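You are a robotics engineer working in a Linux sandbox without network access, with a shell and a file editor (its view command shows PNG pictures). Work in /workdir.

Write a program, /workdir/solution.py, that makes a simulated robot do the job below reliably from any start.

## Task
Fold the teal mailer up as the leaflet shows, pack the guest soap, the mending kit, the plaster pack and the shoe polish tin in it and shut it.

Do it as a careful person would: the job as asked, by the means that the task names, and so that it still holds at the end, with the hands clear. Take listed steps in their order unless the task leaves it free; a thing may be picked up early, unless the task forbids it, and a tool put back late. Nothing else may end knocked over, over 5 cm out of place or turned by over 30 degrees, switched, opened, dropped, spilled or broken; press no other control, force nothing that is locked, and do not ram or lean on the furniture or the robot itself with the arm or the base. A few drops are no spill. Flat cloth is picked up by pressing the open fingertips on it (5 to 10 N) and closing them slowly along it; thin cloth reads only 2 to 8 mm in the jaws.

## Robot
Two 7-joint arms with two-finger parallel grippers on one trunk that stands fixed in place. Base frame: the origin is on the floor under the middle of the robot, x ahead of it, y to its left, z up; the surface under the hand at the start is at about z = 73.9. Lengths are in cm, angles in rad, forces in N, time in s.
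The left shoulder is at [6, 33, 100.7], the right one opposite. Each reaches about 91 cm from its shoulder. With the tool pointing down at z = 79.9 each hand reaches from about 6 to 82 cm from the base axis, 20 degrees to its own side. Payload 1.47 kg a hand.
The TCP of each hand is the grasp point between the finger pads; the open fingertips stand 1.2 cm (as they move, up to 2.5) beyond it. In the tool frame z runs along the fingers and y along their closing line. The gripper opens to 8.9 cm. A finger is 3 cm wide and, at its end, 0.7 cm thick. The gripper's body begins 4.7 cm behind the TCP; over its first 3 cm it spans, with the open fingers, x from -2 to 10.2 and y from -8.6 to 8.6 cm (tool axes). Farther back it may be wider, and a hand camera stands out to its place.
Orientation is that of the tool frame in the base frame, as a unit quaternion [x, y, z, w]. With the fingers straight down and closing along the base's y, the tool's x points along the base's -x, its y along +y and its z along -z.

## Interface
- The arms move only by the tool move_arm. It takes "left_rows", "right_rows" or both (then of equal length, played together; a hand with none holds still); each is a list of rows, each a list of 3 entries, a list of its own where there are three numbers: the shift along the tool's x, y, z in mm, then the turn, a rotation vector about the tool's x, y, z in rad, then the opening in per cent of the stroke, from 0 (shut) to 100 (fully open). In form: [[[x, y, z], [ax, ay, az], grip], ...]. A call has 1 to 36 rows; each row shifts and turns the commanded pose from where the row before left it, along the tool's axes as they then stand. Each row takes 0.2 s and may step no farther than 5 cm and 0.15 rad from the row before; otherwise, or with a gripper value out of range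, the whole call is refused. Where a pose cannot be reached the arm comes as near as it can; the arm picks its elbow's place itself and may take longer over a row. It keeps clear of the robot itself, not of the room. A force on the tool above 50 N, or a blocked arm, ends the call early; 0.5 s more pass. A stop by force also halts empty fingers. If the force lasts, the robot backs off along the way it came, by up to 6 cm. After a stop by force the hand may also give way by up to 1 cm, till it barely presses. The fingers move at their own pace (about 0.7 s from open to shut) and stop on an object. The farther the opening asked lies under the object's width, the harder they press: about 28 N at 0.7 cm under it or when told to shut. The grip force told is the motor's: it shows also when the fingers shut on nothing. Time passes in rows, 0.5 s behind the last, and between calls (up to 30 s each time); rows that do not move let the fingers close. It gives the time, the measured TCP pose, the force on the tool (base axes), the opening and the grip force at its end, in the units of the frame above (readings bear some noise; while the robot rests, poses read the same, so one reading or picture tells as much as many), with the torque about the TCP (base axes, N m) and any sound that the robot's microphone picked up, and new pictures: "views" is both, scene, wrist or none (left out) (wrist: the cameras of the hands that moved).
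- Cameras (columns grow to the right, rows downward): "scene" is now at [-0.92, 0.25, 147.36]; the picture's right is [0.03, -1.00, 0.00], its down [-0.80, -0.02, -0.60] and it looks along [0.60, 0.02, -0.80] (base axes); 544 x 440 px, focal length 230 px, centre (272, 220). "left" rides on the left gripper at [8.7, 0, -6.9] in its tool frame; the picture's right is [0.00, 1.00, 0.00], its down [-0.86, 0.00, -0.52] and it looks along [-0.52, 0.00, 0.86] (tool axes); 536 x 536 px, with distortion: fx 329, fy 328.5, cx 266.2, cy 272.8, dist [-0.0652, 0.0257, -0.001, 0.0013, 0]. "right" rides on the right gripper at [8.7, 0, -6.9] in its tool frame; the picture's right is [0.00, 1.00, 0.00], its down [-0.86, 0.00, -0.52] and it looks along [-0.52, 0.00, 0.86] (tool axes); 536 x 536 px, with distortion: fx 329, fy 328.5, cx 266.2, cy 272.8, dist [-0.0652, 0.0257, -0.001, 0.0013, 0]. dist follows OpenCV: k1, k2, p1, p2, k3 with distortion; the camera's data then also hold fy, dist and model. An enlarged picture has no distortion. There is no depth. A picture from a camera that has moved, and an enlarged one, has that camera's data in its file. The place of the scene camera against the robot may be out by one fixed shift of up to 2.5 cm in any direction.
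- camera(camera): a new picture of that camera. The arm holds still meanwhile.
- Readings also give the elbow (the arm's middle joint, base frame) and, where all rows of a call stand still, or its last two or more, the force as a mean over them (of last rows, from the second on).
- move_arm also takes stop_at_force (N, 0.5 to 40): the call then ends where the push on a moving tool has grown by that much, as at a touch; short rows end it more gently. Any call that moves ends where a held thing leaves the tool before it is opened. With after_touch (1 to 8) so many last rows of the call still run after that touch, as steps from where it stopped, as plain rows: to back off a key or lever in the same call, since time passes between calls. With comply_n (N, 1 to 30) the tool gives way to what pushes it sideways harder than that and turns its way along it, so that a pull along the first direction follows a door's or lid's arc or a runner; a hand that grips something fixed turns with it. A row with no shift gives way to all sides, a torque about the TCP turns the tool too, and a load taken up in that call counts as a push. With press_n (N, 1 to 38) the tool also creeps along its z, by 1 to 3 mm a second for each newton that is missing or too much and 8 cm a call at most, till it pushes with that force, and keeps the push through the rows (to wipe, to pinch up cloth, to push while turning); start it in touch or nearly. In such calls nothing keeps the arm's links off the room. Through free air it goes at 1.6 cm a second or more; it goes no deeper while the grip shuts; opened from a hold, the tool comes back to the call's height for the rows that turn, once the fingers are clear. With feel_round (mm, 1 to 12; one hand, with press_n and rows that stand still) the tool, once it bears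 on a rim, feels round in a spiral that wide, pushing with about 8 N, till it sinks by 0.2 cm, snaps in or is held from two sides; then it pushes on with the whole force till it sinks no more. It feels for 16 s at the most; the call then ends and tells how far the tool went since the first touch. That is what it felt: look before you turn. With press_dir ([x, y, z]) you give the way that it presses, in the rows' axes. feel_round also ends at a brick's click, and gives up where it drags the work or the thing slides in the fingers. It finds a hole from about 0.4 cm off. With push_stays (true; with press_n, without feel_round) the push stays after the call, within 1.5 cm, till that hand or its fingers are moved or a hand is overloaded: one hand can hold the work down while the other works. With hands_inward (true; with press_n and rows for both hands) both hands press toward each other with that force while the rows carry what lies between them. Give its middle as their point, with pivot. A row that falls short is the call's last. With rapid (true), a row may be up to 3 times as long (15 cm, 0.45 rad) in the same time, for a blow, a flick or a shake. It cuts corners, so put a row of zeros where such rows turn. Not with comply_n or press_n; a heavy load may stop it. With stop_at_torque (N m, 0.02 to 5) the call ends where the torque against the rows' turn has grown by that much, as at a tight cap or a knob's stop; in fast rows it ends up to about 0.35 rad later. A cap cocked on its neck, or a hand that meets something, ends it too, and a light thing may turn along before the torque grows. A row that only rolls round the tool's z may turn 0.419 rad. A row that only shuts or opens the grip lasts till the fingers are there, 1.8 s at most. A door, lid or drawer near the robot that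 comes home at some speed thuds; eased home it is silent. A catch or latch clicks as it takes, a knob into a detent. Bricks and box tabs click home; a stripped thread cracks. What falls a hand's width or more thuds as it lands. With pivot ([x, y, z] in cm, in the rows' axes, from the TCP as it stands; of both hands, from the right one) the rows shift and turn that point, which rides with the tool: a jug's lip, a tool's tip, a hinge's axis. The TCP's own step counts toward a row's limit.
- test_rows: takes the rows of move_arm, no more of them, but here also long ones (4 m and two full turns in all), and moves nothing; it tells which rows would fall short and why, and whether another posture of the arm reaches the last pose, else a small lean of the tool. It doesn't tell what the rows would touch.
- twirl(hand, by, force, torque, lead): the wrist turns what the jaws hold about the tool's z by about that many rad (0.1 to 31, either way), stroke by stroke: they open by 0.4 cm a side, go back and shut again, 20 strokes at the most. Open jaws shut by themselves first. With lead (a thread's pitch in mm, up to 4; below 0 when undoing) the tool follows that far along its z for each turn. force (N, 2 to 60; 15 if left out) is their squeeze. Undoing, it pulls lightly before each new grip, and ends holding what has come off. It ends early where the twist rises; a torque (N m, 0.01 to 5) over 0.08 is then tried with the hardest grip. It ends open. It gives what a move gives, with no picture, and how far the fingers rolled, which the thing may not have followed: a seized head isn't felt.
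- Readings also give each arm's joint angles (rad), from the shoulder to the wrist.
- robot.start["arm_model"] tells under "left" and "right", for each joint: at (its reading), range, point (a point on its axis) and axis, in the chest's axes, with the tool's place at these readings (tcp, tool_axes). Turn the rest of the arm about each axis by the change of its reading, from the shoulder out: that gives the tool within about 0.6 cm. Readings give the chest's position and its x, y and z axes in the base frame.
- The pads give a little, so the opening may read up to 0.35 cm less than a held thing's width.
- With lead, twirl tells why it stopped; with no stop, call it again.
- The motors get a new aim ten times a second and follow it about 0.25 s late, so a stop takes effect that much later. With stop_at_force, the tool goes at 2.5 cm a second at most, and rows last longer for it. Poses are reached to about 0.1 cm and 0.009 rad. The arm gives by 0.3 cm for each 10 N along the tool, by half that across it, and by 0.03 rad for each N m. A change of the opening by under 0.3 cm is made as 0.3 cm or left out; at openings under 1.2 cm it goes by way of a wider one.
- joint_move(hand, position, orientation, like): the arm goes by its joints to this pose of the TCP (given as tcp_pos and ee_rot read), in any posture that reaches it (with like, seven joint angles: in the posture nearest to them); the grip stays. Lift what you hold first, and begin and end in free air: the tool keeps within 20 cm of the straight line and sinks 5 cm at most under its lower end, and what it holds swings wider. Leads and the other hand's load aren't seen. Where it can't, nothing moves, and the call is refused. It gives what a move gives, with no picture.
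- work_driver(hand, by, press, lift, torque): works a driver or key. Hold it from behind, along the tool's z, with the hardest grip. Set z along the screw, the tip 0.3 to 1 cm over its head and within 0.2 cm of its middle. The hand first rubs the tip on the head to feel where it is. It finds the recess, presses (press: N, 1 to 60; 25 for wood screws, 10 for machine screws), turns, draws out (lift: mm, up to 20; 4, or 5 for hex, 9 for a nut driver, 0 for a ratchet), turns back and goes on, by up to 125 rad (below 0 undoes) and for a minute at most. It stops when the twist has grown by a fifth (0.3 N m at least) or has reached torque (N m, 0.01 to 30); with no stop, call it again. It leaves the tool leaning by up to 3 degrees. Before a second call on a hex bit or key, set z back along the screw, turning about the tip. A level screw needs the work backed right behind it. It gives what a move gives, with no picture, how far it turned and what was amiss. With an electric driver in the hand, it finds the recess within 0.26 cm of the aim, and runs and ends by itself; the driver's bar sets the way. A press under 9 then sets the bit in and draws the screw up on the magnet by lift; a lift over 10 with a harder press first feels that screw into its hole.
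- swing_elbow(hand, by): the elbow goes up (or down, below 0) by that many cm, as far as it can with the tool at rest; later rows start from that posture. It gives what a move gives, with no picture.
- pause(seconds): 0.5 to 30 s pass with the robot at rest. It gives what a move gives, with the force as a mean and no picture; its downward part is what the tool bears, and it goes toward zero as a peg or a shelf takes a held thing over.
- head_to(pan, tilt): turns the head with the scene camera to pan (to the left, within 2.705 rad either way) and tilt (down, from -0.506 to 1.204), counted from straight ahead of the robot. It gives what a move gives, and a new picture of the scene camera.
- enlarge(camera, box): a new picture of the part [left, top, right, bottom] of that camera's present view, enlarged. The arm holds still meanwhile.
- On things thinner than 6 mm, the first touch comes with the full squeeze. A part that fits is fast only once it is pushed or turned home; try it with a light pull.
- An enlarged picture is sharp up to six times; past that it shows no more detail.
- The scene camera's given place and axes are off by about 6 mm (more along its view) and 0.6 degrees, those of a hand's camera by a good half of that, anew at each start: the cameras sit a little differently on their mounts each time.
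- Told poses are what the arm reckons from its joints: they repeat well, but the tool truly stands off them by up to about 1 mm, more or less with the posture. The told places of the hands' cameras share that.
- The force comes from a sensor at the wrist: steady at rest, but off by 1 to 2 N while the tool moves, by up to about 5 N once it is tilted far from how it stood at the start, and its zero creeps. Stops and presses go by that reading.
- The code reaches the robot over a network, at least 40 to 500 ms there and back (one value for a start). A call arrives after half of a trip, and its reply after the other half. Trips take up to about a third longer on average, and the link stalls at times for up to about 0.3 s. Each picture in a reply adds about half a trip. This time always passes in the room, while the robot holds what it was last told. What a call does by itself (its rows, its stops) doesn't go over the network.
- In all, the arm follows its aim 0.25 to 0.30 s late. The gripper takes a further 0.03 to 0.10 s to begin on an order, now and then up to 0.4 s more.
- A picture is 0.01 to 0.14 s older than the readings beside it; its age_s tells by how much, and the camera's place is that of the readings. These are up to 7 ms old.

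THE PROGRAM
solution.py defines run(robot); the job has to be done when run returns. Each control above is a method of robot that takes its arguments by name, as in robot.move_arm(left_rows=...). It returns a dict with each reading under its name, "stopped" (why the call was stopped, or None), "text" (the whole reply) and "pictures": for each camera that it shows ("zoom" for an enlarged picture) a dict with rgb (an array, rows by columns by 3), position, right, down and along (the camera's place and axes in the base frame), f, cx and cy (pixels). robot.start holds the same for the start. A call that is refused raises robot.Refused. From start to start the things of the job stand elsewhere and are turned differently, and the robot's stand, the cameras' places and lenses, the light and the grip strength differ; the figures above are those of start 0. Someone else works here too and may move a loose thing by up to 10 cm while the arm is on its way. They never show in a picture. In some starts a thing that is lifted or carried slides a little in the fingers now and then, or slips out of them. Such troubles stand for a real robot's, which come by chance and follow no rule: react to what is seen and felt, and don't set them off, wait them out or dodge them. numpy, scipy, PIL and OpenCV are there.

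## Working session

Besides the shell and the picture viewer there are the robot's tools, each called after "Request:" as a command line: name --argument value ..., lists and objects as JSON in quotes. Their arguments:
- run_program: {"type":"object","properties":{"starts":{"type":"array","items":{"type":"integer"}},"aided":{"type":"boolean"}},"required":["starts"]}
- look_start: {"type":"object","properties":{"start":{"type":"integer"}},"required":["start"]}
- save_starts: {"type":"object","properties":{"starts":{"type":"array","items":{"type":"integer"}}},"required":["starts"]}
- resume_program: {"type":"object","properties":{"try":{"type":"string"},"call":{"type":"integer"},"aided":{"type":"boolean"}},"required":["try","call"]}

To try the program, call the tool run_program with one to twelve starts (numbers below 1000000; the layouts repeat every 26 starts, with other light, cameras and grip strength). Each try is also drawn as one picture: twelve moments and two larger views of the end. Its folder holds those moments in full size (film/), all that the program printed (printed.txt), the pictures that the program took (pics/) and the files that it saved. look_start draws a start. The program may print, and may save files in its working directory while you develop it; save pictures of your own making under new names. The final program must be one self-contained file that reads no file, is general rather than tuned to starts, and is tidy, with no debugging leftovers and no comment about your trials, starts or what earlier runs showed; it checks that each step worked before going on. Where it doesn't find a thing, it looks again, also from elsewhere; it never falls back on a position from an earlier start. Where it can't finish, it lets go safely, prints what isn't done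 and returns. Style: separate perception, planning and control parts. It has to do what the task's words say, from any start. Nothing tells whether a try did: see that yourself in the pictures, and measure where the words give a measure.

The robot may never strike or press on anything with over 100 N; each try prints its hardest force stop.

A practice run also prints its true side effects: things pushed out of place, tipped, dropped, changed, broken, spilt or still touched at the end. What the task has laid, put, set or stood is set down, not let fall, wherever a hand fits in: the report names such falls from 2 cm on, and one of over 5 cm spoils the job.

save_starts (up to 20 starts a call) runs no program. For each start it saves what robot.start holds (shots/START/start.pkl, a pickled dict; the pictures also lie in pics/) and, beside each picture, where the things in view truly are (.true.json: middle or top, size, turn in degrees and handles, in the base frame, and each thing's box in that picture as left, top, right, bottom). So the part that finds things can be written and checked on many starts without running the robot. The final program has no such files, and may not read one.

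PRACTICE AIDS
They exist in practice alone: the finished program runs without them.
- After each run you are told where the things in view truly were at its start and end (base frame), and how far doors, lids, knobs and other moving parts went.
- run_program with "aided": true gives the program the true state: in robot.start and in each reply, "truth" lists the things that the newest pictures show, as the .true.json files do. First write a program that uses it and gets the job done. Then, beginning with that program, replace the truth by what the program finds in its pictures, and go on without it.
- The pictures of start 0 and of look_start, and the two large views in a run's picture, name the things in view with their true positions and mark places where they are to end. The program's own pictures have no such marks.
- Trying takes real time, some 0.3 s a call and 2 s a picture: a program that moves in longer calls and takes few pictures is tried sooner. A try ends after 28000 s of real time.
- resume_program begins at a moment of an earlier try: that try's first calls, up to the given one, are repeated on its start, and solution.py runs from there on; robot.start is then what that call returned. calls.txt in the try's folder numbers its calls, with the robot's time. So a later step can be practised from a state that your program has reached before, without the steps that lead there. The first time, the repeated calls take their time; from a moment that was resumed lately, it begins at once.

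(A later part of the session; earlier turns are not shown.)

```bash
cd /workdir && sed -n 330,600p src/50_job.py; cat src/60_run.py
```

```text
    # ---- Folding ----

    def fold_front_wall(self):
        arms, site = self.arms, self.mailer.site
        pusher = LEFT if site.yaw < -15 else RIGHT
        hold, under = floor_hold(site, -pusher), front_push(site, pusher, -12)
        arms.together({-pusher: [hold.shifted(UP * 6)] * 3 + [hold],
                       pusher: [site.on(pusher).pose((-14, 8, 12), (0, -5, 0)), under.shifted(site.direction(-3.5, 0, 6)),
                                under.shifted(site.direction(-3, 0, 0))]})
        arms.press(-pusher, 30)
        self._confirm_place()
        arms.go(pusher, under, *(front_push(site, pusher, angle) for angle in range(0, 151, 10)), pace=STEADY)
        arms.go(pusher, front_push(site, pusher, 158), front_push(site, pusher, 166), pace=SLOW)
        arms.go(pusher, *(front_push(site, pusher, angle) for angle in range(145, 69, -15)), pace=2)
        self._note(FRONT_STATES[0])
        arms.ease_off(-pusher)
        arms.together({pusher: [site.on(pusher).pose((-11, 6, 12), (-5, -5, 0))],
                       -pusher: [site.on(-pusher).pose((2, 8, 12), (0, 20, 0))]})
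        self.rest()
        self.look(states=FRONT_STATES)
        if self.mailer.folds["front"] < 50:
            raise Setback("the front wall has not stayed up")
        self._note(FRONT_STATES[0])
        self.look()

    def fold_back_wall(self):
        """One hand tilts the blank up by its front wall; the other takes a wing and swings the lid over."""
        arms, bench = self.arms, self.bench
        holder = RIGHT if self.mailer.site.yaw > 10 else LEFT
        self._take(holder, front_grip, 4)
        hand, start, raised = -holder, self.mailer.site, held_up(bench, -holder, 0)
        halfway = Mailer(Site((start.origin + raised.site.origin) / 2, start.yaw + wrap(bench.yaw - start.yaw) / 2),
                         {"front": 75, "floor": -18})
        self.loaded_hand, self.mailer = holder, replace(self.mailer, site=bench)
        arms.together({holder: [front_grip(halfway, holder), front_grip(raised, holder)],
                       hand: [raised.site.on(hand).pose((10, 26, -3), (10, 40, 0)), wing_grip(raised, hand).opened(5).backed(8)]},
                      carrying=True)
        self._pinch(hand, wing_grip(raised, hand), 5, 8)
        states = [held_up(bench, hand, angle) for angle in (*range(10, 161, 10), 140)]
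        states += [Mailer(bench, {"front": 78, "back": back, "lid": lid}) for back, lid in ((115, -20), (90, -8), (72, -13))]
        arms.together({holder: [front_grip(state, holder) for state in states],
                       hand: [wing_grip(state, hand) for state in states]}, pace=2, carrying=True)
        self.loaded_hand, self.mailer = None, states[-1]
        self._unpinch(hand, 5)
        self._unpinch(holder)
        self.look("back", hand=hand)
        if self.mailer.folds["back"] < 40:
            raise Setback("the back wall has not stayed up")
        self.rest()
        self.look()

    def fold_ears(self, hand):
        self._seat()
        self._take(-hand, front_grip, 4)
        self._note({"front": 84})
        self.arms.go(-hand, front_grip(self.mailer, -hand))
        for ear in EARS:
            self._fold_ear(hand, ear)
        self._note({"front": 80})
        self._unpinch(-hand)
        self.look("back", hand=hand)
        self.rest()
        view = self.look()
        if min(flap_angle(view, self.mailer, (ear, hand)) for ear in EARS) < 50:
            raise Setback("an ear has not stayed folded in")

    def _fold_ear(self, hand, ear):
        """Folds an ear right over, from where it springs back to square."""
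        arms, away = self.arms, self.mailer.site.on(hand).direction
        arms.go(hand, ear_push(self.mailer, hand, ear, -10, 1.3).shifted(away(0, 9, 8)))
        if ear == "back ear":
            self.look("back", hand=hand)
        push = partial(ear_push, self.mailer, hand, ear)
        arms.go(hand, push(-10, 1.3).shifted(away(0, 4, 1)), push(-10, 1.3))
        arms.go(hand, *map(push, (*range(-10, 171, 15), 177)), pace=STEADY)
        arms.go(hand, *map(push, (150, 120, 90, 70)), pace=2)
        self._note({(ear, hand): 88})
        arms.go(hand, arms.pose[hand].shifted(away(0, 6, 4)))

    def _raise_side(self, hand):
        """The other hand, which holds the mailer, rolls it a little, so that a fingertip fits under the side flap."""
        arms, mailer, site = self.arms, self.mailer, self.mailer.site.on(hand)
        hold, under = arms.pose[-hand], under_side(site, hand)
        arms.together({hand: [under.shifted(site.direction(0, 4, 6)), under.shifted(site.direction(0, 3, 0))],
                       -hand: [hold.turned(site.point(0, -9.6, 0), site.direction(hand, 0, 0), 7)]})
        arms.go(hand, under, side_push(mailer, hand, 12, 0), pace=STEADY)
        arms.together({hand: [side_push(mailer, hand, 25)], -hand: [hold]}, pace=SLOW)
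        arms.go(hand, *(side_push(mailer, hand, angle) for angle in range(30, 91, 10)), pace=STEADY)
        arms.go(hand, *(top_push(mailer, hand, angle) for angle in (0, 20, 40, 55)),
                *(side_roll(mailer, hand, *roll) for roll in ROLLS[:2]), pace=SLOW)

    def _roll_side(self, hand):
        """Raises the side wall and rolls its inner half over the ears."""
        arms, mailer, over = self.arms, self.mailer, partial(over_side_wall, self.mailer.site, hand)
        outer, top, inner = (mailer.folds.get(crease, 0) for crease in side_folds(hand, 0, 0))
        if top + inner < 50:
            self._raise_side(hand)
        else:
            arms.go(hand, side_lift(mailer, hand, outer).backed(6))
            self._approach(hand, *(side_lift(mailer, hand, angle) for angle in np.linspace(outer, 90, 6)))
        arms.go(hand, *(side_roll(mailer, hand, *roll) for roll in ROLLS[2:]), pace=SLOW)
        arms.go(hand, over(8.55, 3.2, 2.4), over(8.3, 1.4, 2.9), pace=0.4)

    def _click_home(self, hand):
        """Squeezes the rolled wall, draws it outward as the jaws ease, so that its tabs find their slots, and presses it."""
        arms, over = self.arms, partial(over_side_wall, self.mailer.site, hand)
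        for depth in (5.3, 5.1, 4.9):
            arms.go(hand, over(8.75, 1.5, 2.0), over(9.25, 1.8, 1.0), *[over(9.27, 1.8)] * 3, pace=0.12)
            if not arms.holds(hand):
                raise Setback("the side wall has not rolled over")
            arms.go(hand, over(9.5, 1.6), *[over(9.8, 1.3, 1.3)] * 3, pace=0.12)
            arms.go(hand, *[over(9.5, 1.3, 2.2)] * 2, over(9.5, 8, 2.2), over(9.4, 8), over(9.4, 7.2))
            arms.go(hand, over(9.4, depth), pace=0.3)
            arms.go(hand, over(9.4, 9), pace=STEADY)
            if "click" in arms.heard:
                arms.heard = ""
                self.locked.add(hand)
                return self._note({"front": 90, "back": 90, **side_folds(hand, 90, 180)})
            self._approach(hand, over(8.9, 9, 2.8), over(8.9, 1.5, 2.8))
        raise Setback("the side wall did not click home")

    def lock_side(self, hand):
        """The other hand holds its own side meanwhile: the locked wall, or else the two ears, drawn down."""
        if hand in self.locked:
            return
        self._seat()
        if self.locked:
            self._take(-hand, side_grip, 3, 9)
        else:
            self._hold_walls_up(hand)
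        self._roll_side(hand)
        if not self.locked:
            self.arms.go(-hand, ears_grip(self.mailer, -hand, 0.7), pace=0.25)
        self._click_home(hand)
        self._unpinch(-hand)
        self.arms.together({side: [self.mailer.site.on(side).pose((-5, 20, 17), (-4, 0, -165))] for side in HAND})
        self.rest()
        self.look("lid")

    def _hold_walls_up(self, hand):
        """This hand lifts the back wall by a wing till the other can take both ears."""
        arms = self.arms
        arms.go(hand, self.mailer.site.on(hand).pose((8, 26, 16), (0, 50, 0), 5))
        self._take(hand, wing_grip, 5, 6, ("back",))
        sagging = self.mailer.folds
        arms.go(hand, *(wing_grip(self.mailer.refolded({"back": back}), hand) for back in (70, 85)), pace=STEADY)
        self._note({"front": 79, "back": 80, "lid": -7})
        self._take(-hand, ears_grip, 4, 9)
        self._note(sagging)
        self._unpinch(hand, 4)
        arms.go(hand, *(self.mailer.site.on(hand).pose((1, 27, 16), (0, 35, heading)) for heading in (-60, -125)))
        arms.go(-hand, ears_grip(self.mailer, -hand, 0.9), pace=0.25)

    def fold_tuck_and_wings(self, hand):
        arms = self.arms
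        self._seat()
        self._take(-hand, front_grip, 4)
        arms.go(hand, self.mailer.site.on(hand).pose((2, 26, 22), (0, 40, 60)))
        self._take(hand, tuck_grip, 6, 9, ("lid", "tuck"))
        self._note({"lid": -12})
        angles = np.linspace(self.mailer.folds.get("tuck", 0), 112, 9)
        arms.go(hand, *(tuck_grip(self.mailer.refolded({"tuck": angle}), hand) for angle in angles), pace=SLOW)
        arms.go(hand, *(tuck_grip(self.mailer.refolded({"tuck": angle}), hand) for angle in (95, 75, 56)), pace=STEADY)
        self._note({"tuck": 56})
        self._unpinch(-hand)
        arms.go(-hand, self.mailer.site.on(-hand).pose((-7, 22, 12), (0, 10, 0)))
        self._fold_wing(-hand)
        self._pinch(-hand, tuck_grip(self.mailer, -hand), 2.5, 9)
        self._unpinch(hand, 2, 9)
        self._fold_wing(hand)
        self._unpinch(-hand, 2, 9)
        arms.together({side: [self.mailer.site.on(side).pose((2, 26, 22), (0, 40, 60))] for side in HAND})
        self.rest()
        self.look("lid", "tuck")

    def _fold_wing(self, hand):
        """Folds a wing in and squeezes it flat on the lid, so that it springs back no further than square."""
        arms, away, push = self.arms, self.mailer.site.on(hand).direction, partial(wing_push, self.mailer, hand)
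        arms.go(hand, *(push(0, 1.5).shifted(away(0, v, z)) for v, z in ((10, 6), (4, 0), (0, 0))))
        arms.go(hand, *map(push, range(0, 166, 15)), *[wing_squeeze(self.mailer, hand)] * 3, pace=SLOW)
        if arms.measured(hand).width < 0.5:
            raise Setback("a wing has not folded in")
        self._note({("wing", hand): 88})
        arms.go(hand, *map(push, (150, 120, 90, 70)), pace=STEADY)
        arms.go(hand, arms.pose[hand].shifted(away(0, 6, 4)))

    # ---- Packing and shutting ----

    def pack(self, good):
        if good in self.packed:
            return
        arms, slot = self.arms, free_slot(self.places[good], self.packed.values())
        choose = partial(packing_grip, obstacles=self._obstacles(good), slot=slot)
        if choose(good, self.places[good]) is None:
            self._set_aside(good, yard(self.mailer.site))
        grip, _ = self._pick(good, choose)
        hand, held, site = grip.hand, arms.pose[grip.hand], self.mailer.site
        down = slot_pose(site, good, slot, hand).opened(held.width)
        self._confirm_place()
        arms.go(hand, *way_in(site, hand, held, down), pace=2.5, carrying=True)
        self._set_down(hand, down.backed(2.5), down.shifted(UP * 1.9), down.shifted(-UP * 0.2))
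        if arms.pose[hand].tip[2] - down.tip[2] > 3.5:
            arms.go(hand, *way_in(site, hand, held, down)[::-1], pace=2.5, carrying=True)
            raise Setback(f"the {good.name} does not go into the mailer")
        self.packed[good] = slot_spot(good, slot)
        self._release(hand, grip.span + 0.7)
        arms.go(hand, *(pose.opened(grip.span) for pose in way_in(site, hand, held, down)[:2:-1]))
        self._withdraw(hand)
        self.rest()

    def shut(self):
        hand = LEFT if self.bench.yaw > 1 else RIGHT
        if self._lid_angle(hand) < 62:
            self._swing_lid(hand)
            if self._lid_angle(hand) < 62:
                raise Setback("the tuck has not gone in")
        self._press_lid(hand)
        if self._lid_angle(hand) < 84:
            raise Setback("the lid has not stayed shut")
        self.rest()

    def _lid_angle(self, hand):
        self.arms.together({hand: [side_view(self.mailer.site, hand)], -hand: [rest_pose(-hand, self.bench)]})
        self.look(hand=hand, states=LID_STATES)
        return self.mailer.folds["lid"]

    def _swing_lid(self, hand):
        """The open jaws bend the tuck in and take the lid down, while the other hand backs the mailer."""
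        arms, start = self.arms, self.mailer.folds["lid"] - 2
        if start < 3:
            self._seat()
        site, away = self.mailer.site, self.mailer.site.on(-hand).direction
        stop, first = back_stop(self.mailer, -hand), lid_push(site, hand, start, 50, 3.6)
        arms.together({-hand: [stop.shifted(away(2, 14, 7)), stop.shifted(away(1.5, 0, 0))],
                       hand: [first.shifted(away(0, -14, 6)), first.shifted(UP * 3)]})
        self._confirm_place()
        arms.together({-hand: [stop], hand: [first]}, pace=STEADY)
        self._approach(hand, *(lid_push(site, hand, max(lid, start), *tuck) for lid, *tuck in LID_SWING), newtons=22)
        arms.go(hand, *(lid_press(site, hand, *stage) for stage in LID_LANDING), pace=0.25, stop_at_force=15)
        self._note({"lid": 75, "tuck": 100})
        self._unpinch(hand, 7.5, 6)
        arms.go(-hand, stop.shifted(away(2, 2, 0)), stop.shifted(away(2, 12, 8)))

    def _press_lid(self, hand):
        """Presses the lid home at its front and feels that it is level with the walls."""
        above = self.mailer.site.on(hand).pose((-3.2, 0, 12.5), (0, 0, 90))
        self.arms.go(hand, above.shifted(UP * 3), above)
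        self._confirm_place()
        self.arms.go(hand, above.shifted(-UP * 6.7), pace=0.2, stop_at_force=13)
        height = self.mailer.site.local(self.arms.measured(hand).tip)[2]
        self.arms.go(hand, above.shifted(UP * 3), pace=STEADY)
        if height > 6.9:
            raise Setback("something holds the lid up")


def steps_of(job):
    return [("finding the mailer and the goods", job.survey),
            ("laying the blank ready", job.lay_ready),
            ("folding the front wall", job.fold_front_wall, FRONT_STATES),
            ("folding the back wall", job.fold_back_wall, BACK_STATES),
            ("folding the right ears", partial(job.fold_ears, RIGHT)),
            ("folding the left ears", partial(job.fold_ears, LEFT)),
            ("locking the left wall", partial(job.lock_side, LEFT), side_states(LEFT)),
            ("locking the right wall", partial(job.lock_side, RIGHT), side_states(RIGHT)),
            ("folding the tuck and the wings", partial(job.fold_tuck_and_wings, LEFT), LID_STATES),
            *((f"packing the {good.name}", partial(job.pack, good)) for good in GOODS),
            ("shutting the lid", job.shut, LID_STATES)]


def run(robot):
    job = Job(robot)
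    steps = steps_of(job)
    for index, (_, *step) in enumerate(steps):
        if not job.attempt(*step):
            print("Not done:", ", ".join(name for name, *_ in steps[index:]))
            return
    print("The mailer is folded, packed and shut.")
```

```bash
cd /workdir && cat dev/build.py; cat dev/t; cat dev/tr.sh; cat dev/locks.py; ls dev; cat dev/ed.py
```

```text
"""python3 dev/build.py final | dev [last=N] [from=RUNDIR:STEP] [ex=file]"""
import sys,glob,pickle,zlib,base64,py_compile
o=dict(a.split('=') for a in sys.argv[2:]); s=''.join(open(f).read() for f in sorted(glob.glob('/workdir/src/*.py')))
if sys.argv[1]=='dev':
    s+=open('/workdir/dev/devlib.py').read()
    if 'last' in o: s+=f"LAST = {o['last']}\n"
    if 'from' in o:
        d,k=o['from'].split(':'); st=pickle.load(open(f'/workdir/runs/{d}/dev.pkl','rb'))[0][int(k)]
        s+=f"RESUME = {base64.b64encode(zlib.compress(pickle.dumps(st)))!r}\n"; print('resume',d,'call',st[1])
    if 'ex' in o: s+=open(o['ex']).read()
open('/workdir/solution.py','w').write(s); py_compile.compile('/workdir/solution.py',doraise=True); print(s.count('\n'),'lines')
#!/bin/bash
# dev/t RUN steps [field] : compact trace
/workdir/dev/tr.sh "$@" | sed -E 's/ s[0-9]+ (move|join|fit)/ /; s/ t[0-9]+ / /; s/F-?[01],-?[01],-?[01]w/w/g; s/:1([0-9]{3})/:\1/; s/ [lr](BE|FE|OUT|IN|TOP)=(8[7-9]|9[0-2])//g; s/ [lr]w0.00//g; s/the commanded.*//' | cut -c1-170
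#!/bin/bash
# dev/tr.sh RUN 'step regex' [field 1=forces+folds 2=joints 3=goods]
f=$(ls -d /workdir/runs/$1*/ | head -1)trace.txt
if [ -z "$2" ]; then grep '^==' $f | cut -c4-190; else grep -E "^[0-9]+ s($2) " $f | grep -vE " (enla|came) " | awk -F' ## ' -v k=${3:-1} '{ if (k==1) print substr($1,1,190); else { split($1,a," "); print a[1],a[4],$k } }'; fi
import sys,glob,re
for run in sys.argv[1:]:
  for d in sorted(glob.glob(f'/workdir/runs/{run}*')):
    out={}
    for l in open(d+'/trace.txt'):
        m=re.match(r'(\d+) s([67]) move (_lock_side|_roll\w*|_click_home|_raise_side)',l)
        if not m: continue
        h='l' if m[2]=='6' else 'r'; g=lambda n:(re.search(r' '+n+r'=(-?\d+)',l) or [0,'?'])[1]
        f=re.search(h+r'F(\S+)w(\S+)',l)
        out[h]=out.get(h,f'@{m[1]}')+f" [{f[1]} w{float(f[2]):.1f} {g(h+'OUT')}/{g(h+'TOP')}/{g(h+'IN')}{' CLICK'*l.split('##')[0].count(' click')}]"
    for h,s in out.items(): print(d.split('/')[-1],h,s[:int(420)])
base0.py
build.py
chg.py
devlib.py
ed.py
ext.py
joints.py
kin.py
locks.py
mont.py
off.py
pics.py
rect.py
search.py
t
t_cal.py
t_cands.py
t_edge.py
t_fits.py
t_flaps.py
t_goods.py
tops.py
tp.py
tr.sh
import glob
def sub(old, new, count=1):
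    hits=[f for f in sorted(glob.glob('/workdir/src/*.py')) if old in open(f).read()]
    n=sum(open(f).read().count(old) for f in hits)
    assert n>=1 and (count is None or n==count), (n, old[:70])
    for f in hits: s=open(f).read(); open(f,'w').write(s.replace(old,new))
def redef(name, new):
    """replace a whole def (function or method)"""
    import re
    for f in sorted(glob.glob('/workdir/src/*.py')):
        s=open(f).read(); m=re.search(r'^( *)def '+name+r'\(',s,re.M)
        if not m: continue
        e=re.compile(r'\n+(?= {0,%d}\S)|\n*\Z'%len(m[1])).search(s,m.end())
        open(f,'w').write(s[:m.start()]+new.strip('\n')+s[e.start():] if new else s[:m.start()]+s[e.end():]); return
    raise KeyError(name)
```

```bash
cd /workdir && dev/t 043_start3 6 1 | head -70
```

```text
135  _hold_walls_up:728 lw5.00 M[52.3,0.3,74.2]y1t0 B=51 F=78 LID=-13 lBE=84 
136  _take:457 lw5.00 M[52.3,0.3,74.2]y1t0 B=51 F=78 LID=-13 lBE=84 rBE=80 
138 2 m0.88 d-0.0,-0.0,0 B=50(51) 0.3s
139  _pinch:466 lw5.00 M[52.3,0.3,74.2]y1t0 B=51 F=78 LID=-13 lBE=84 
140  _approach:473 lw5.00 M[52.3,0.3,74.2]y1t0 B=51 LID=-13 lBE=84 
141  _pinch:468 lw0.29 M[52.3,0.4,74.3]y1t1 B=51 LID=-13 lBE=84 
142 1 m0.97 d0.1,-0.0,0  0.1s
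143  _hold_walls_up:731 lw0.29 M[51.7,0.3,74.3]y1t0 B=79 F=78 LID=-8 lBE=84 
144  _take:457 lw0.29 rw4.03 M[51.7,0.3,74.2]y1t0 LID=-8 lBE=84 rBE=80 
146 2 m0.92 d0.1,-0.0,-0  0.3s
147  _pinch:466 lw0.32 rw4.03 M[51.7,0.3,74.2]y1t0 LID=-8 lBE=84 rBE=80 
148  _approach:473 lw0.29 rw4.03 M[51.7,0.3,74.2]y1t0 B=79 F=78 lBE=84 rBE=80 
149  _pinch:468 lw0.29 rw0.32 M[51.7,0.3,74.2]y1t0 B=79 F=78 lBE=84 
150  _unpinch:490 lw4.00 rw0.32 M[51.7,0.2,74.2]y0t0 B=79 F=78 LID=-10 
151  _hold_walls_up:736 rw0.32 M[51.7,0.2,74.2]y1t0 B=79 F=78 LID=-10 
152  _hold_walls_up:737 rF0,0,7w0.32 M[51.7,0.2,74.2]y1t0 B=90 F=89 LID=-10 
153  _raise_side:669 rF0,-1,6w0.32 M[51.7,0.2,75.3]y1t6 B=90 F=90 rOUT=6 
154  _raise_side:671 rF0,-1,6w0.32 M[51.7,0.1,75.3]y1t7 F=90 lOUT=3 rOUT=7 
155  _raise_side:672 rF0,-1,5w0.32 M[51.7,0.2,74.4]y1t1 B=90 F=90 lIN=7 lOUT=21 lTOP=8 
156  _raise_side:673 rF0,0,5w0.32 M[51.7,0.2,74.3]y1t0 lIN=6 lOUT=85 lTOP=7 
157  _raise_side:674 lF0,1,2w6.05 rF0,-1,6w0.32 M[51.7,0.1,74.2]y1t0 lIN=10 lTOP=67 
158  _roll_side:686 lF0,-1,3w2.48 rF0,0,5w0.32 M[51.7,0.2,74.2]y1t0 lIN=39 lTOP=98 
159  _roll_side:687 lw2.84 rF0,0,6w0.32 M[51.7,0.2,74.2]y1t0 F=90 lIN=62 lTOP=98 
160  lock_side:718 lw2.84 rF-1,-1,9w0.32 M[51.7,0.2,74.2]y1t0 F=90 lIN=61 lTOP=98 
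161  _click_home:693 lF-1,2,-1w0.92 rF0,1,7w0.32 M[51.7,0.5,74.3]y1t0 lIN=110 lTOP=70 
162  _click_home:696 lF1,-5,0w1.12 rF0,3,6w0.32 M[51.6,0.6,74.2]y1t0 lIN=109 lTOP=69 
163  _click_home:697 rF-1,2,6w0.32 M[51.7,0.6,74.3]y1t0 lIN=62 lOUT=51 lTOP=54 
164  _click_home:698 lF-6,6,22w0.00 rF0,2,5w0.32 M[51.7,0.5,74.2]y1t0 lIN=65 lOUT=51 lTOP=55 
165  _click_home:699 rF0,2,6w0.32 M[51.7,0.5,74.3]y1t0 lIN=63 lOUT=51 lTOP=55 
166  _approach:473 lF0,1,2w2.84 rw0.32 M[51.7,0.5,74.2]y1t0 lIN=58 lOUT=47 lTOP=62 stopped in row 9 (left hand): TOUCH; 
167  _release:581 lw4.00 rw0.32 M[51.7,0.4,74.2]y1t0 lIN=59 lOUT=44 lTOP=56 
168  _release:584 lw4.00 rw0.32 M[51.7,0.4,74.2]y1t0 B=92 F=92 lIN=59 
169  _withdraw:449 lw4.00 rw0.29 M[51.7,0.4,74.2]y1t0 B=92 F=92 LID=-10 
170  _release:581 lw4.00 rw1.48 M[51.7,0.5,74.2]y1t0 B=61 F=78 LID=-10 rBE=81 
171  _release:584 lw4.00 rw1.48 M[51.7,0.5,74.2]y1t0 B=61 F=78 LID=-10 rBE=81 
172  _withdraw:449 lw4.00 rw1.48 M[51.7,0.5,74.2]y1t0 lIN=59 lOUT=44 lTOP=56 rBE=81 
173  rest:443 M[51.7,0.5,74.2]y1t0 lBE=84 lIN=59 lOUT=44 lTOP=56 
174 1 m0.88 d0.1,-0.1,-0 lOUT=46(44) lTOP=68(56) lIN=50(59) 0.1s
174 1 m0.88 d0.2,-0.1,-0 lOUT=46(44) lTOP=59(56) lIN=61(59) 0.1s
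175  _hold_walls_up:728 lw5.00 M[51.7,0.5,74.2]y1t0 B=61 F=78 LID=-10 lBE=84 lIN=59 lOUT=44 lTOP=56 
176  _take:457 lw5.00 M[51.7,0.5,74.2]y1t0 B=61 F=78 LID=-10 lBE=84 lIN=59 lOUT=44 lTOP=56 
178 2 m0.93 d0.1,-0.1,-0 B=63(61) 0.3s
179  _pinch:466 lw5.00 M[51.7,0.5,74.2]y1t0 B=61 F=78 LID=-10 lBE=84 lIN=59 lOUT=44 lTOP=56 
180  _approach:473 lw5.00 M[51.7,0.5,74.2]y1t0 B=61 F=78 LID=-10 lBE=84 lIN=59 lOUT=44 lTOP=56 
181  _pinch:468 lw0.29 M[51.6,0.6,74.3]y1t0 B=61 F=78 LID=-11 lBE=84 lIN=59 lOUT=44 lTOP=56 
182 1 m0.98 d0.1,-0.0,0  0.1s
183  _hold_walls_up:731 lw0.29 M[51.2,0.5,74.3]y1t0 B=80 F=78 LID=-8 lBE=84 lIN=59 lOUT=44 lTOP=56 
184  _take:457 lw0.29 rw4.09 M[51.2,0.5,74.3]y1t0 LID=-8 lBE=84 lIN=59 lOUT=44 lTOP=56 rBE=80 
186 2 m0.93 d0.2,-0.1,0  0.2s
187  _pinch:466 lw0.29 rw4.09 M[51.2,0.5,74.3]y1t0 LID=-8 lBE=84 lIN=59 lOUT=44 lTOP=56 rBE=80 
188  _approach:473 lw0.29 rw4.09 M[51.2,0.5,74.3]y1t0 lBE=84 lIN=59 lTOP=56 rBE=80 
189  _pinch:468 lw0.29 rw0.32 M[51.3,0.4,74.3]y1t0 lBE=84 lIN=59 lTOP=56 
190  _unpinch:490 lw4.00 rw0.32 M[51.3,0.3,74.2]y1t0 B=80 F=78 lTOP=56 
191  _hold_walls_up:736 rw0.32 M[51.3,0.3,74.2]y1t0 B=80 F=78 LID=-10 
192  _hold_walls_up:737 rF-2,0,8w0.29 M[51.3,0.3,74.2]y1t0 B=88 F=88 LID=-10 
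193  _roll_side:684 lw6.05 rF0,0,7w0.29 M[51.3,0.3,74.2]y1t0 B=89 lIN=59 lOUT=44 lTOP=56 
194  _approach:473 lw6.08 rF0,1,6w0.32 M[51.3,0.3,74.2]y1t0 lIN=64 lOUT=64 lTOP=54 
195  _roll_side:686 lF-3,1,17w3.01 rF3,1,2w0.32 M[51.3,0.3,74.2]y1t0 lFE=114 lIN=111 lTOP=12 
196  _roll_side:687 lw3.01 rF0,0,4w0.32 M[51.3,0.3,74.2]y1t0 F=91 lIN=102 lTOP=57 
197  lock_side:718 lw3.01 rF-1,-1,8w0.32 M[51.3,0.3,74.2]y1t0 F=91 lIN=102 lTOP=57 
198  _click_home:693 lF-1,-2,-2w0.95 rF0,1,8w0.32 M[51.3,0.4,74.3]y1t1 lIN=119 lTOP=60 
199  _click_home:696 lF0,-3,0w1.37 rF0,3,7w0.32 M[51.2,0.6,74.2]y1t0 lIN=118 lTOP=62 
200  _click_home:697 rF0,2,6w0.32 M[51.3,0.6,74.2]y1t0 lIN=73 lOUT=51 lTOP=40 
201  _click_home:698 lF-5,7,24w0.00 rF1,2,6w0.32 M[51.3,0.6,74.2]y1t0 lIN=77 lOUT=51 lTOP=43 
202  _click_home:699 rF0,2,6w0.32 M[51.3,0.6,74.2]y1t0 lIN=70 lOUT=51 lTOP=38 
203  _approach:473 lF0,0,2w2.81 rw0.32 M[51.2,0.5,74.2]y1t0 lIN=73 lOUT=48 lTOP=48 stopped in row 10 (left hand): TOUCH; 
204  _release:581 lw4.00 rw0.32 M[51.2,0.5,74.2]y1t0 lIN=70 lOUT=44 lTOP=38 
205  _release:584 lw4.00 rw0.32 M[51.2,0.5,74.2]y1t0 B=92 F=92 lIN=70 
206  _withdraw:449 lw4.00 rw0.32 M[51.2,0.5,74.2]y1t0 B=92 F=92 LID=-10 
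207  _release:581 lw4.00 rw1.48 M[51.2,0.5,74.2]y1t0 B=61 F=78 LID=-10 rBE=82 
```

```bash
cd /workdir && cat dev/devlib.py; for r in 041_start0 042_start0 042_start5 042_start9 043_start6 043_start11 043_start13 043_start3; do echo $r; dev/t $r '6|7' 1 | grep -E "_click_home|lock_side:718" | head -12 | cut -c1-130; done
```

```text
# ---------------- dev only ----------------
import time as _time, os as _os, pickle as _pickle
np.set_printoptions(precision=1, suppress=True, linewidth=200)
OFFLINE = False
_NAMES = {'front wall': 'front', 'back wall': 'back', 'lid': 'lid', 'tuck flap': 'tuck'}
_SHORT = {'front': 'F', 'back': 'B', 'lid': 'LID', 'tuck': 'TUCK', 'floor': 'FL'}
for _s, _n in ((LEFT, 'left'), (RIGHT, 'right')):
    for _a, _b, _c in (('inner wall', 'inner', 'IN'), ('wall top', 'top', 'TOP'), ('outer wall', 'outer', 'OUT'), ('front ear', 'front ear', 'FE'), ('back ear', 'back ear', 'BE'), ('lid wing', 'wing', 'W')):
        _NAMES[_n + ' ' + _a] = (_b, _s); _SHORT[_b, _s] = _n[0] + _c
def truth_folds(r):
    return {_NAMES[t['name'][12:]]: t['now'] for t in r.get('truth') or [] if 'now' in t and t['name'][12:] in _NAMES}
def fold_str(f):
    return ' '.join(sorted(f"{_SHORT[k]}={v:.0f}" for k, v in f.items() if abs(v) >= 1.5))
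def truth_thing(r, name):
    return next((t for t in r.get('truth') or [] if t['name'] == name), None)
def truth_line(r):
    m = truth_thing(r, 'teal mailer')
    return (f"M{m['centre']}y{m['yaw'] + 90:.0f}t{m['tilt']} ".replace(', ', ',') if m else '') + fold_str(truth_folds(r))
def truth_site(r, z=None):
    m = truth_thing(r, 'teal mailer')
    return Site(vec(m['centre'][0], m['centre'][1], m['foot_top_z'][0] if z is None else z), wrap(m['yaw'] + 90))
def extra_text(r):
    return [l[:300].replace("out of reach, approached as far as the arm can","OOR").replace("the force on the tool changed by as much as was asked","TOUCH") for l in r['text'].split('\n') if not l.startswith(('time_s', 'left_', 'right_', 'chest', 'head', 'stops so far', 'left joints', 'right joints'))]
import sys as _sys, base64 as _b64, zlib as _zlib, traceback as _tb, dataclasses as _dc
def plain(x):
    if _dc.is_dataclass(x): return ('@', type(x).__name__, [plain(getattr(x, f.name)) for f in _dc.fields(x)])
    if isinstance(x, dict): return ('@', 'dict', [(plain(k), plain(v)) for k, v in x.items()])
    return x
def unplain(x):
    if isinstance(x, tuple) and len(x) == 3 and isinstance(x[0], str) and x[0] == '@':
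        return {unplain(k): unplain(v) for k, v in x[2]} if x[1] == 'dict' else globals()[x[1]](*map(unplain, x[2]))
    return x
class Spy:
    """counts calls, writes trace.txt and the data of each picture"""
    def __init__(s, robot): s.r = robot; s.start = robot.start; s.Refused = robot.Refused; s.n = 0; s.out = open('trace.txt', 'w'); s.pics = []; s.job = None; s.step = 0; s.last = robot.start; s.known = {}
    def __getattr__(s, name):
        def call(**k):
            where = [f'{f.name}:{f.lineno}' for f in _tb.extract_stack() if hasattr(Job, f.name)]
            r = getattr(s.r, name)(**k); s.n += 1; s.last = r; s.known.update(truth_folds(r))
            line = f"{s.n} s{s.step} {name[:4]} {where[-1] if where else ''} t{r.get('time_s', 0):.0f} "
            if 'left_force' in r and name not in ('camera', 'enlarge'):
                line += ' '.join(f"{n[0]}F{','.join(f'{x:.0f}' for x in r[n + '_force'])}w{r[n + '_gripper_width']:.2f}" for n in ('left', 'right')).replace('-0,', '0,').replace('-0w', '0w') + ' '
            line += truth_line(r) + ' ' + ' '.join(extra_text(r) if name not in ('camera', 'enlarge') else [])
            if 'left_force' in r: line += ' ## ' + ' '.join(str(np.round(r[n + '_joint angles'], 1).tolist()) + str(r[n + '_tcp_pos']) + f"g{r[n + '_grip_force']:.0f}" for n in ('left', 'right')).replace(', ', ',')
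            line += ' ## ' + ' '.join(f"{g.name[:2]}{t['centre']}y{t['yaw']:.0f}t{t['tilt']}".replace(', ', ',') for g in GOODS for t in [truth_thing(r, g.name)] if t)
            s.out.write(line + '\n'); s.out.flush()
            for cam, p in (r.get('pictures') or {}).items():
                j = s.job
                s.pics.append(dict(call=s.n, step=s.step, where=where, camera='scene' if cam == 'zoom' else cam, hands=plain({h: j.arms.measured(h) for h in HAND}), elbows={h: j.arms.elbow(h) for h in HAND}, errors=dict(j.eyes.errors), wood=dict(j.eyes.wood), mailer=plain(j.mailer), truth=r.get('truth'), known=dict(s.known)))
            return r
        return call
def job_state(job):
    return plain({'job': {k: v for k, v in vars(job).items() if k not in ('arms', 'eyes')}, 'eyes': {'errors': job.eyes.errors, 'wood': job.eyes.wood}})
RESUME = None; LAST = 99; AFTER = None
def run(robot):
    global SPY
    SPY = spy = Spy(robot); job = spy.job = Job(spy); first = 0; states = {}
    if RESUME:
        first, spy.n, st = _pickle.loads(_zlib.decompress(_b64.b64decode(RESUME))); st = unplain(st)
        vars(job).update(st['job']); vars(job.eyes).update(st['eyes']); job.eyes.scene()
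    try:
        for i, (name, step, *sts) in enumerate(steps_of(job)):
            if i < first: continue
            spy.step = i; states[i] = (i, spy.n, job_state(job))
            if i > LAST: break
            ok = job.attempt(step, *sts) if hasattr(job, 'attempt') else step() or True
            m = job.mailer
            if m: spy.out.write(f"== {i} {name}: {m.site.origin[:2]} y{m.site.yaw:.1f} {fold_str({k: v for k, v in m.folds.items() if v != 90 and v != 88})} | {truth_line(spy.last)}\n")
            if AFTER: AFTER(job, i)
            if not ok: print('GAVE UP', i, name); break
        else: print('finished')
    except Setback as e: print('SETBACK', spy.step, e)
    finally: _pickle.dump((states, spy.pics), open('dev.pkl', 'wb')); spy.out.flush()
_fit_mailer = fit_mailer; SPY = None
def fit_mailer(views, guess, creases=()):
    t = _time.time(); m, match = _fit_mailer(views, guess, creases)
    if SPY and (match > 0.8 or not creases):
        t0 = truth_thing(SPY.last, 'teal mailer')
        off = f"d{m.site.origin[0] - t0['centre'][0]:.1f},{m.site.origin[1] - t0['centre'][1]:.1f},{wrap(m.site.yaw - t0['yaw'] - 90):.0f}" if t0 else f'{m.site.origin[:2]}y{m.site.yaw:.0f}'
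        SPY.out.write(f"{SPY.n} s{SPY.step} fit{len(views)} m{match:.2f} {off} " + ' '.join(f"{_SHORT[c]}={m.folds[c]:.0f}({SPY.known.get(c, 0):.0f})" for c in creases) + f" {_time.time() - t:.1f}s\n")
    return m, match
041_start0
161  _click_home:684 lF0,2,-1w0.92 rF-2,-2,15w0.32 M[51.8,0.4,74.0]y0t0 lIN=109 lTOP=72 
162  _click_home:687 lF0,-2,-1w1.32 rF-1,-1,14w0.32 M[51.8,0.5,74.0]y0t0 lIN=100 lTOP=80 
163  _click_home:688 rF-1,-1,14w0.32 M[51.8,0.5,74.0]y0t0 lIN=99 lTOP=80 
164  _click_home:689 lF-6,6,24w0.00 rF0,-1,13w0.32 M[51.8,0.5,74.0]y0t0 heard: click, click
165  _click_home:690 rF-1,-1,14w0.32 M[51.8,0.5,74.0]y0t0 
185  _click_home:684 lw0.96 rw0.96 M[51.7,0.6,74.2]y0t0 rIN=101 rTOP=80 
186  _click_home:687 lF0,-2,-1w0.96 rF0,3,1w1.32 M[51.7,0.5,74.1]y0t0 rIN=99 rTOP=81 heard: click, click
187  _click_home:688 lw0.96 M[51.7,0.6,74.1]y0t0 rIN=98 rTOP=81 
188  _click_home:689 lF1,2,-2w0.96 rF-6,-5,24w0.00 M[51.7,0.6,74.0]y0t0 
189  _click_home:690 lw0.96 M[51.7,0.6,74.1]y0t0 
042_start0
162  _click_home:692 lF0,1,-2w0.92 rF-1,-1,15w0.32 M[52.3,-0.1,74.1]y1t0 lIN=108 lTOP=72 
163  _click_home:695 lF1,-3,0w1.36 rF0,0,14w0.28 M[52.3,0.0,74.0]y1t0 lIN=101 lTOP=80 
164  _click_home:696 rF-1,0,14w0.28 M[52.3,0.0,74.0]y1t0 lIN=99 lTOP=80 
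165  _click_home:697 lF-5,7,23w0.00 rF1,0,12w0.28 M[52.3,0.0,74.0]y1t0 heard: click, click
166  _click_home:698 rF0,0,13w0.28 M[52.3,0.0,74.0]y1t0 
187  _click_home:692 lF0,2,0w0.96 rw0.92 M[52.2,0.1,74.1]y0t0 rIN=108 rTOP=72 
188  _click_home:695 lF0,-2,0w0.96 rF0,3,1w1.32 M[52.2,-0.1,74.0]y0t0 rIN=100 rTOP=81 heard: click, click
189  _click_home:696 lw0.96 M[52.2,0.1,74.0]y0t0 rIN=98 rTOP=81 
190  _click_home:697 lw0.96 rF-5,-6,23w0.00 M[52.2,0.1,74.0]y0t0 
191  _click_home:698 lw0.96 M[52.1,0.0,74.0]y0t0 
042_start5
152  _click_home:692 lF-1,2,0w0.91 rF2,0,11w0.31 M[49.0,0.4,74.7]y1t0 lIN=109 lTOP=71 
153  _click_home:695 lF0,-4,2w1.27 rF1,1,11w0.31 M[49.0,0.4,74.7]y1t0 lIN=100 lTOP=80 heard: click, click
154  _click_home:696 rF1,0,11w0.31 M[49.0,0.4,74.7]y1t0 lIN=99 lTOP=80 
155  _click_home:697 lF-6,7,25w0.00 rF2,1,10w0.31 M[49.0,0.4,74.7]y1t0 
156  _click_home:698 rF2,1,10w0.31 M[49.0,0.4,74.7]y1t0 
175  _click_home:692 lF-1,2,3w0.96 rF1,-2,0w0.91 M[49.0,0.4,74.7]y1t0 rIN=109 rTOP=71 
176  _click_home:695 lF0,-3,0w0.96 rF1,4,0w1.27 M[48.9,0.2,74.7]y1t0 rIN=102 rTOP=78 
177  _click_home:696 lw0.96 M[49.0,0.3,74.7]y1t0 rIN=100 rTOP=79 
178  _click_home:697 lw0.96 rF-5,-4,24w0.00 M[49.0,0.3,74.7]y1t0 rIN=86 rTOP=94 heard: click, click
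179  _click_home:698 lw0.96 M[48.9,0.3,74.7]y1t0 rIN=86 rTOP=93 
042_start9
179  _click_home:692 lF0,2,-1w0.92 rF-2,-1,11w0.32 M[53.6,-13.0,74.7]y-3t0 lIN=109 lTOP=71 
180  _click_home:695 lF0,-3,0w1.29 rF-1,0,10w0.32 M[53.5,-13.0,74.6]y-3t0 lIN=100 lTOP=80 heard: click, click
181  _click_home:696 rF-1,0,10w0.32 M[53.6,-13.0,74.6]y-3t0 lIN=99 lTOP=80 
182  _click_home:697 lF-5,5,18w0.00 rF0,0,10w0.32 M[53.6,-13.0,74.6]y-3t0 lIN=93 
183  _click_home:698 rF-1,0,11w0.32 M[53.6,-13.0,74.6]y-3t0 
203  _click_home:692 lw0.97 rw0.92 M[53.5,-13.2,74.7]y-4t0 rIN=110 rTOP=70 
204  _click_home:695 lF0,-3,0w0.97 rF0,3,1w1.31 M[53.5,-13.3,74.7]y-3t0 rIN=100 rTOP=81 heard: click, click
205  _click_home:696 lw0.97 M[53.5,-13.2,74.6]y-3t0 rIN=99 rTOP=81 
206  _click_home:697 lw0.97 rF-10,-4,28w0.00 M[53.5,-13.2,74.6]y-3t0 
207  _click_home:698 lw0.97 M[53.5,-13.2,74.6]y-3t0 
043_start6
170  lock_side:718 lF1,2,1w2.85 rF-1,-2,13w0.32 M[51.7,0.1,74.4]y2t0 F=86 lIN=61 lTOP=98 
171  _click_home:693 lw0.96 rF-1,-2,12w0.32 M[51.7,0.2,74.4]y2t0 lIN=103 lTOP=78 
172  _click_home:696 lF2,-3,0w1.31 rF0,0,11w0.32 M[51.7,0.3,74.4]y2t0 lIN=99 lTOP=82 heard: click, click
173  _click_home:697 rF0,0,10w0.32 M[51.7,0.3,74.4]y2t0 lIN=98 lTOP=82 
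174  _click_home:698 lF-4,7,25w0.00 rF2,0,9w0.32 M[51.7,0.3,74.4]y2t0 lIN=86 lTOP=94 
175  _click_home:699 rF1,0,10w0.32 M[51.7,0.3,74.4]y2t0 lIN=86 lTOP=93 
194  _click_home:693 lw0.96 rw0.91 M[51.6,0.3,74.5]y1t0 lTOP=93 rIN=109 rTOP=71 
195  _click_home:696 lF0,-4,0w0.96 rF0,3,2w1.31 M[51.6,0.2,74.4]y1t0 lTOP=93 rIN=101 rTOP=80 
196  _click_home:697 lw0.96 M[51.7,0.3,74.4]y1t0 lTOP=93 rIN=99 rTOP=80 
197  _click_home:698 lw0.96 rF-6,-6,22w0.00 M[51.7,0.4,74.4]y1t0 lTOP=93 rIN=93 heard: click, click
198  _click_home:699 lw0.96 M[51.6,0.3,74.4]y1t0 lTOP=93 
043_start11
161  lock_side:718 lF1,2,2w3.00 rF-1,-2,15w0.32 M[54.0,0.2,73.4]y0t0 F=89 lIN=57 lTOP=99 
162  _click_home:693 lF0,3,0w0.96 rF0,-2,13w0.32 M[54.0,0.2,73.4]y1t0 lIN=110 lTOP=71 
163  _click_home:696 lF0,-3,1w1.28 rF0,-2,12w0.32 M[54.0,0.2,73.4]y1t0 lIN=100 lTOP=80 
164  _click_home:697 rF0,-2,13w0.32 M[54.0,0.2,73.4]y1t0 lIN=99 lTOP=80 heard: click, click
165  _click_home:698 lF-6,5,19w0.00 rF0,-2,12w0.32 M[54.0,0.2,73.4]y1t0 
166  _click_home:699 rF0,-2,12w0.32 M[54.0,0.2,73.4]y1t0 
185  _click_home:693 lF-1,2,1w0.96 rF0,-2,-1w0.92 M[54.1,0.3,73.4]y0t0 lIN=93 rIN=109 rTOP=71 
186  _click_home:696 lF0,-3,0w0.96 rF0,3,0w1.32 M[54.1,0.2,73.4]y0t0 lIN=93 rIN=102 rTOP=78 
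187  _click_home:697 lw0.96 M[54.1,0.3,73.4]y0t0 lIN=93 rIN=100 rTOP=79 
188  _click_home:698 lw0.96 rF-3,-5,20w0.00 M[54.1,0.3,73.4]y0t0 lIN=93 heard: click, click
189  _click_home:699 lw0.96 M[54.1,0.3,73.4]y0t0 lIN=93 
043_start13
154  lock_side:718 lw2.85 rF-3,-4,18w0.32 M[52.3,0.1,73.8]y0t0 F=86 lIN=61 lTOP=97 
155  _click_home:693 lF1,2,-1w0.91 rF-2,-3,17w0.32 M[52.3,0.3,73.9]y1t0 lIN=108 lTOP=72 
156  _click_home:696 lF1,-3,1w1.28 rF-2,-2,16w0.32 M[52.3,0.3,73.8]y1t0 lIN=101 lTOP=80 
157  _click_home:697 rF-2,-2,16w0.32 M[52.3,0.3,73.8]y1t0 lIN=99 lTOP=80 
158  _click_home:698 lF-6,6,23w0.00 rF-1,-2,15w0.32 M[52.3,0.3,73.8]y1t0 heard: click, click
159  _click_home:699 rF-1,-2,15w0.32 M[52.3,0.3,73.8]y1t0 
179  _click_home:693 lw0.96 rw0.91 M[52.3,0.3,73.9]y0t0 rIN=110 rTOP=70 
180  _click_home:696 lF1,-3,0w0.96 rF0,4,2w1.28 M[52.3,0.1,73.8]y0t0 rIN=100 rTOP=80 heard: click, click
181  _click_home:697 lw0.96 M[52.3,0.3,73.9]y0t0 rIN=99 rTOP=80 
182  _click_home:698 lw0.96 rF-6,-7,25w0.00 M[52.3,0.3,73.8]y0t0 
183  _click_home:699 lw0.96 M[52.3,0.3,73.9]y0t0 
043_start3
160  lock_side:718 lw2.84 rF-1,-1,9w0.32 M[51.7,0.2,74.2]y1t0 F=90 lIN=61 lTOP=98 
161  _click_home:693 lF-1,2,-1w0.92 rF0,1,7w0.32 M[51.7,0.5,74.3]y1t0 lIN=110 lTOP=70 
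162  _click_home:696 lF1,-5,0w1.12 rF0,3,6w0.32 M[51.6,0.6,74.2]y1t0 lIN=109 lTOP=69 
163  _click_home:697 rF-1,2,6w0.32 M[51.7,0.6,74.3]y1t0 lIN=62 lOUT=51 lTOP=54 
164  _click_home:698 lF-6,6,22w0.00 rF0,2,5w0.32 M[51.7,0.5,74.2]y1t0 lIN=65 lOUT=51 lTOP=55 
165  _click_home:699 rF0,2,6w0.32 M[51.7,0.5,74.3]y1t0 lIN=63 lOUT=51 lTOP=55 
197  lock_side:718 lw3.01 rF-1,-1,8w0.32 M[51.3,0.3,74.2]y1t0 F=91 lIN=102 lTOP=57 
198  _click_home:693 lF-1,-2,-2w0.95 rF0,1,8w0.32 M[51.3,0.4,74.3]y1t1 lIN=119 lTOP=60 
199  _click_home:696 lF0,-3,0w1.37 rF0,3,7w0.32 M[51.2,0.6,74.2]y1t0 lIN=118 lTOP=62 
200  _click_home:697 rF0,2,6w0.32 M[51.3,0.6,74.2]y1t0 lIN=73 lOUT=51 lTOP=40 
201  _click_home:698 lF-5,7,24w0.00 rF1,2,6w0.32 M[51.3,0.6,74.2]y1t0 lIN=77 lOUT=51 lTOP=43 
202  _click_home:699 rF0,2,6w0.32 M[51.3,0.6,74.2]y1t0 lIN=70 lOUT=51 lTOP=38 
```

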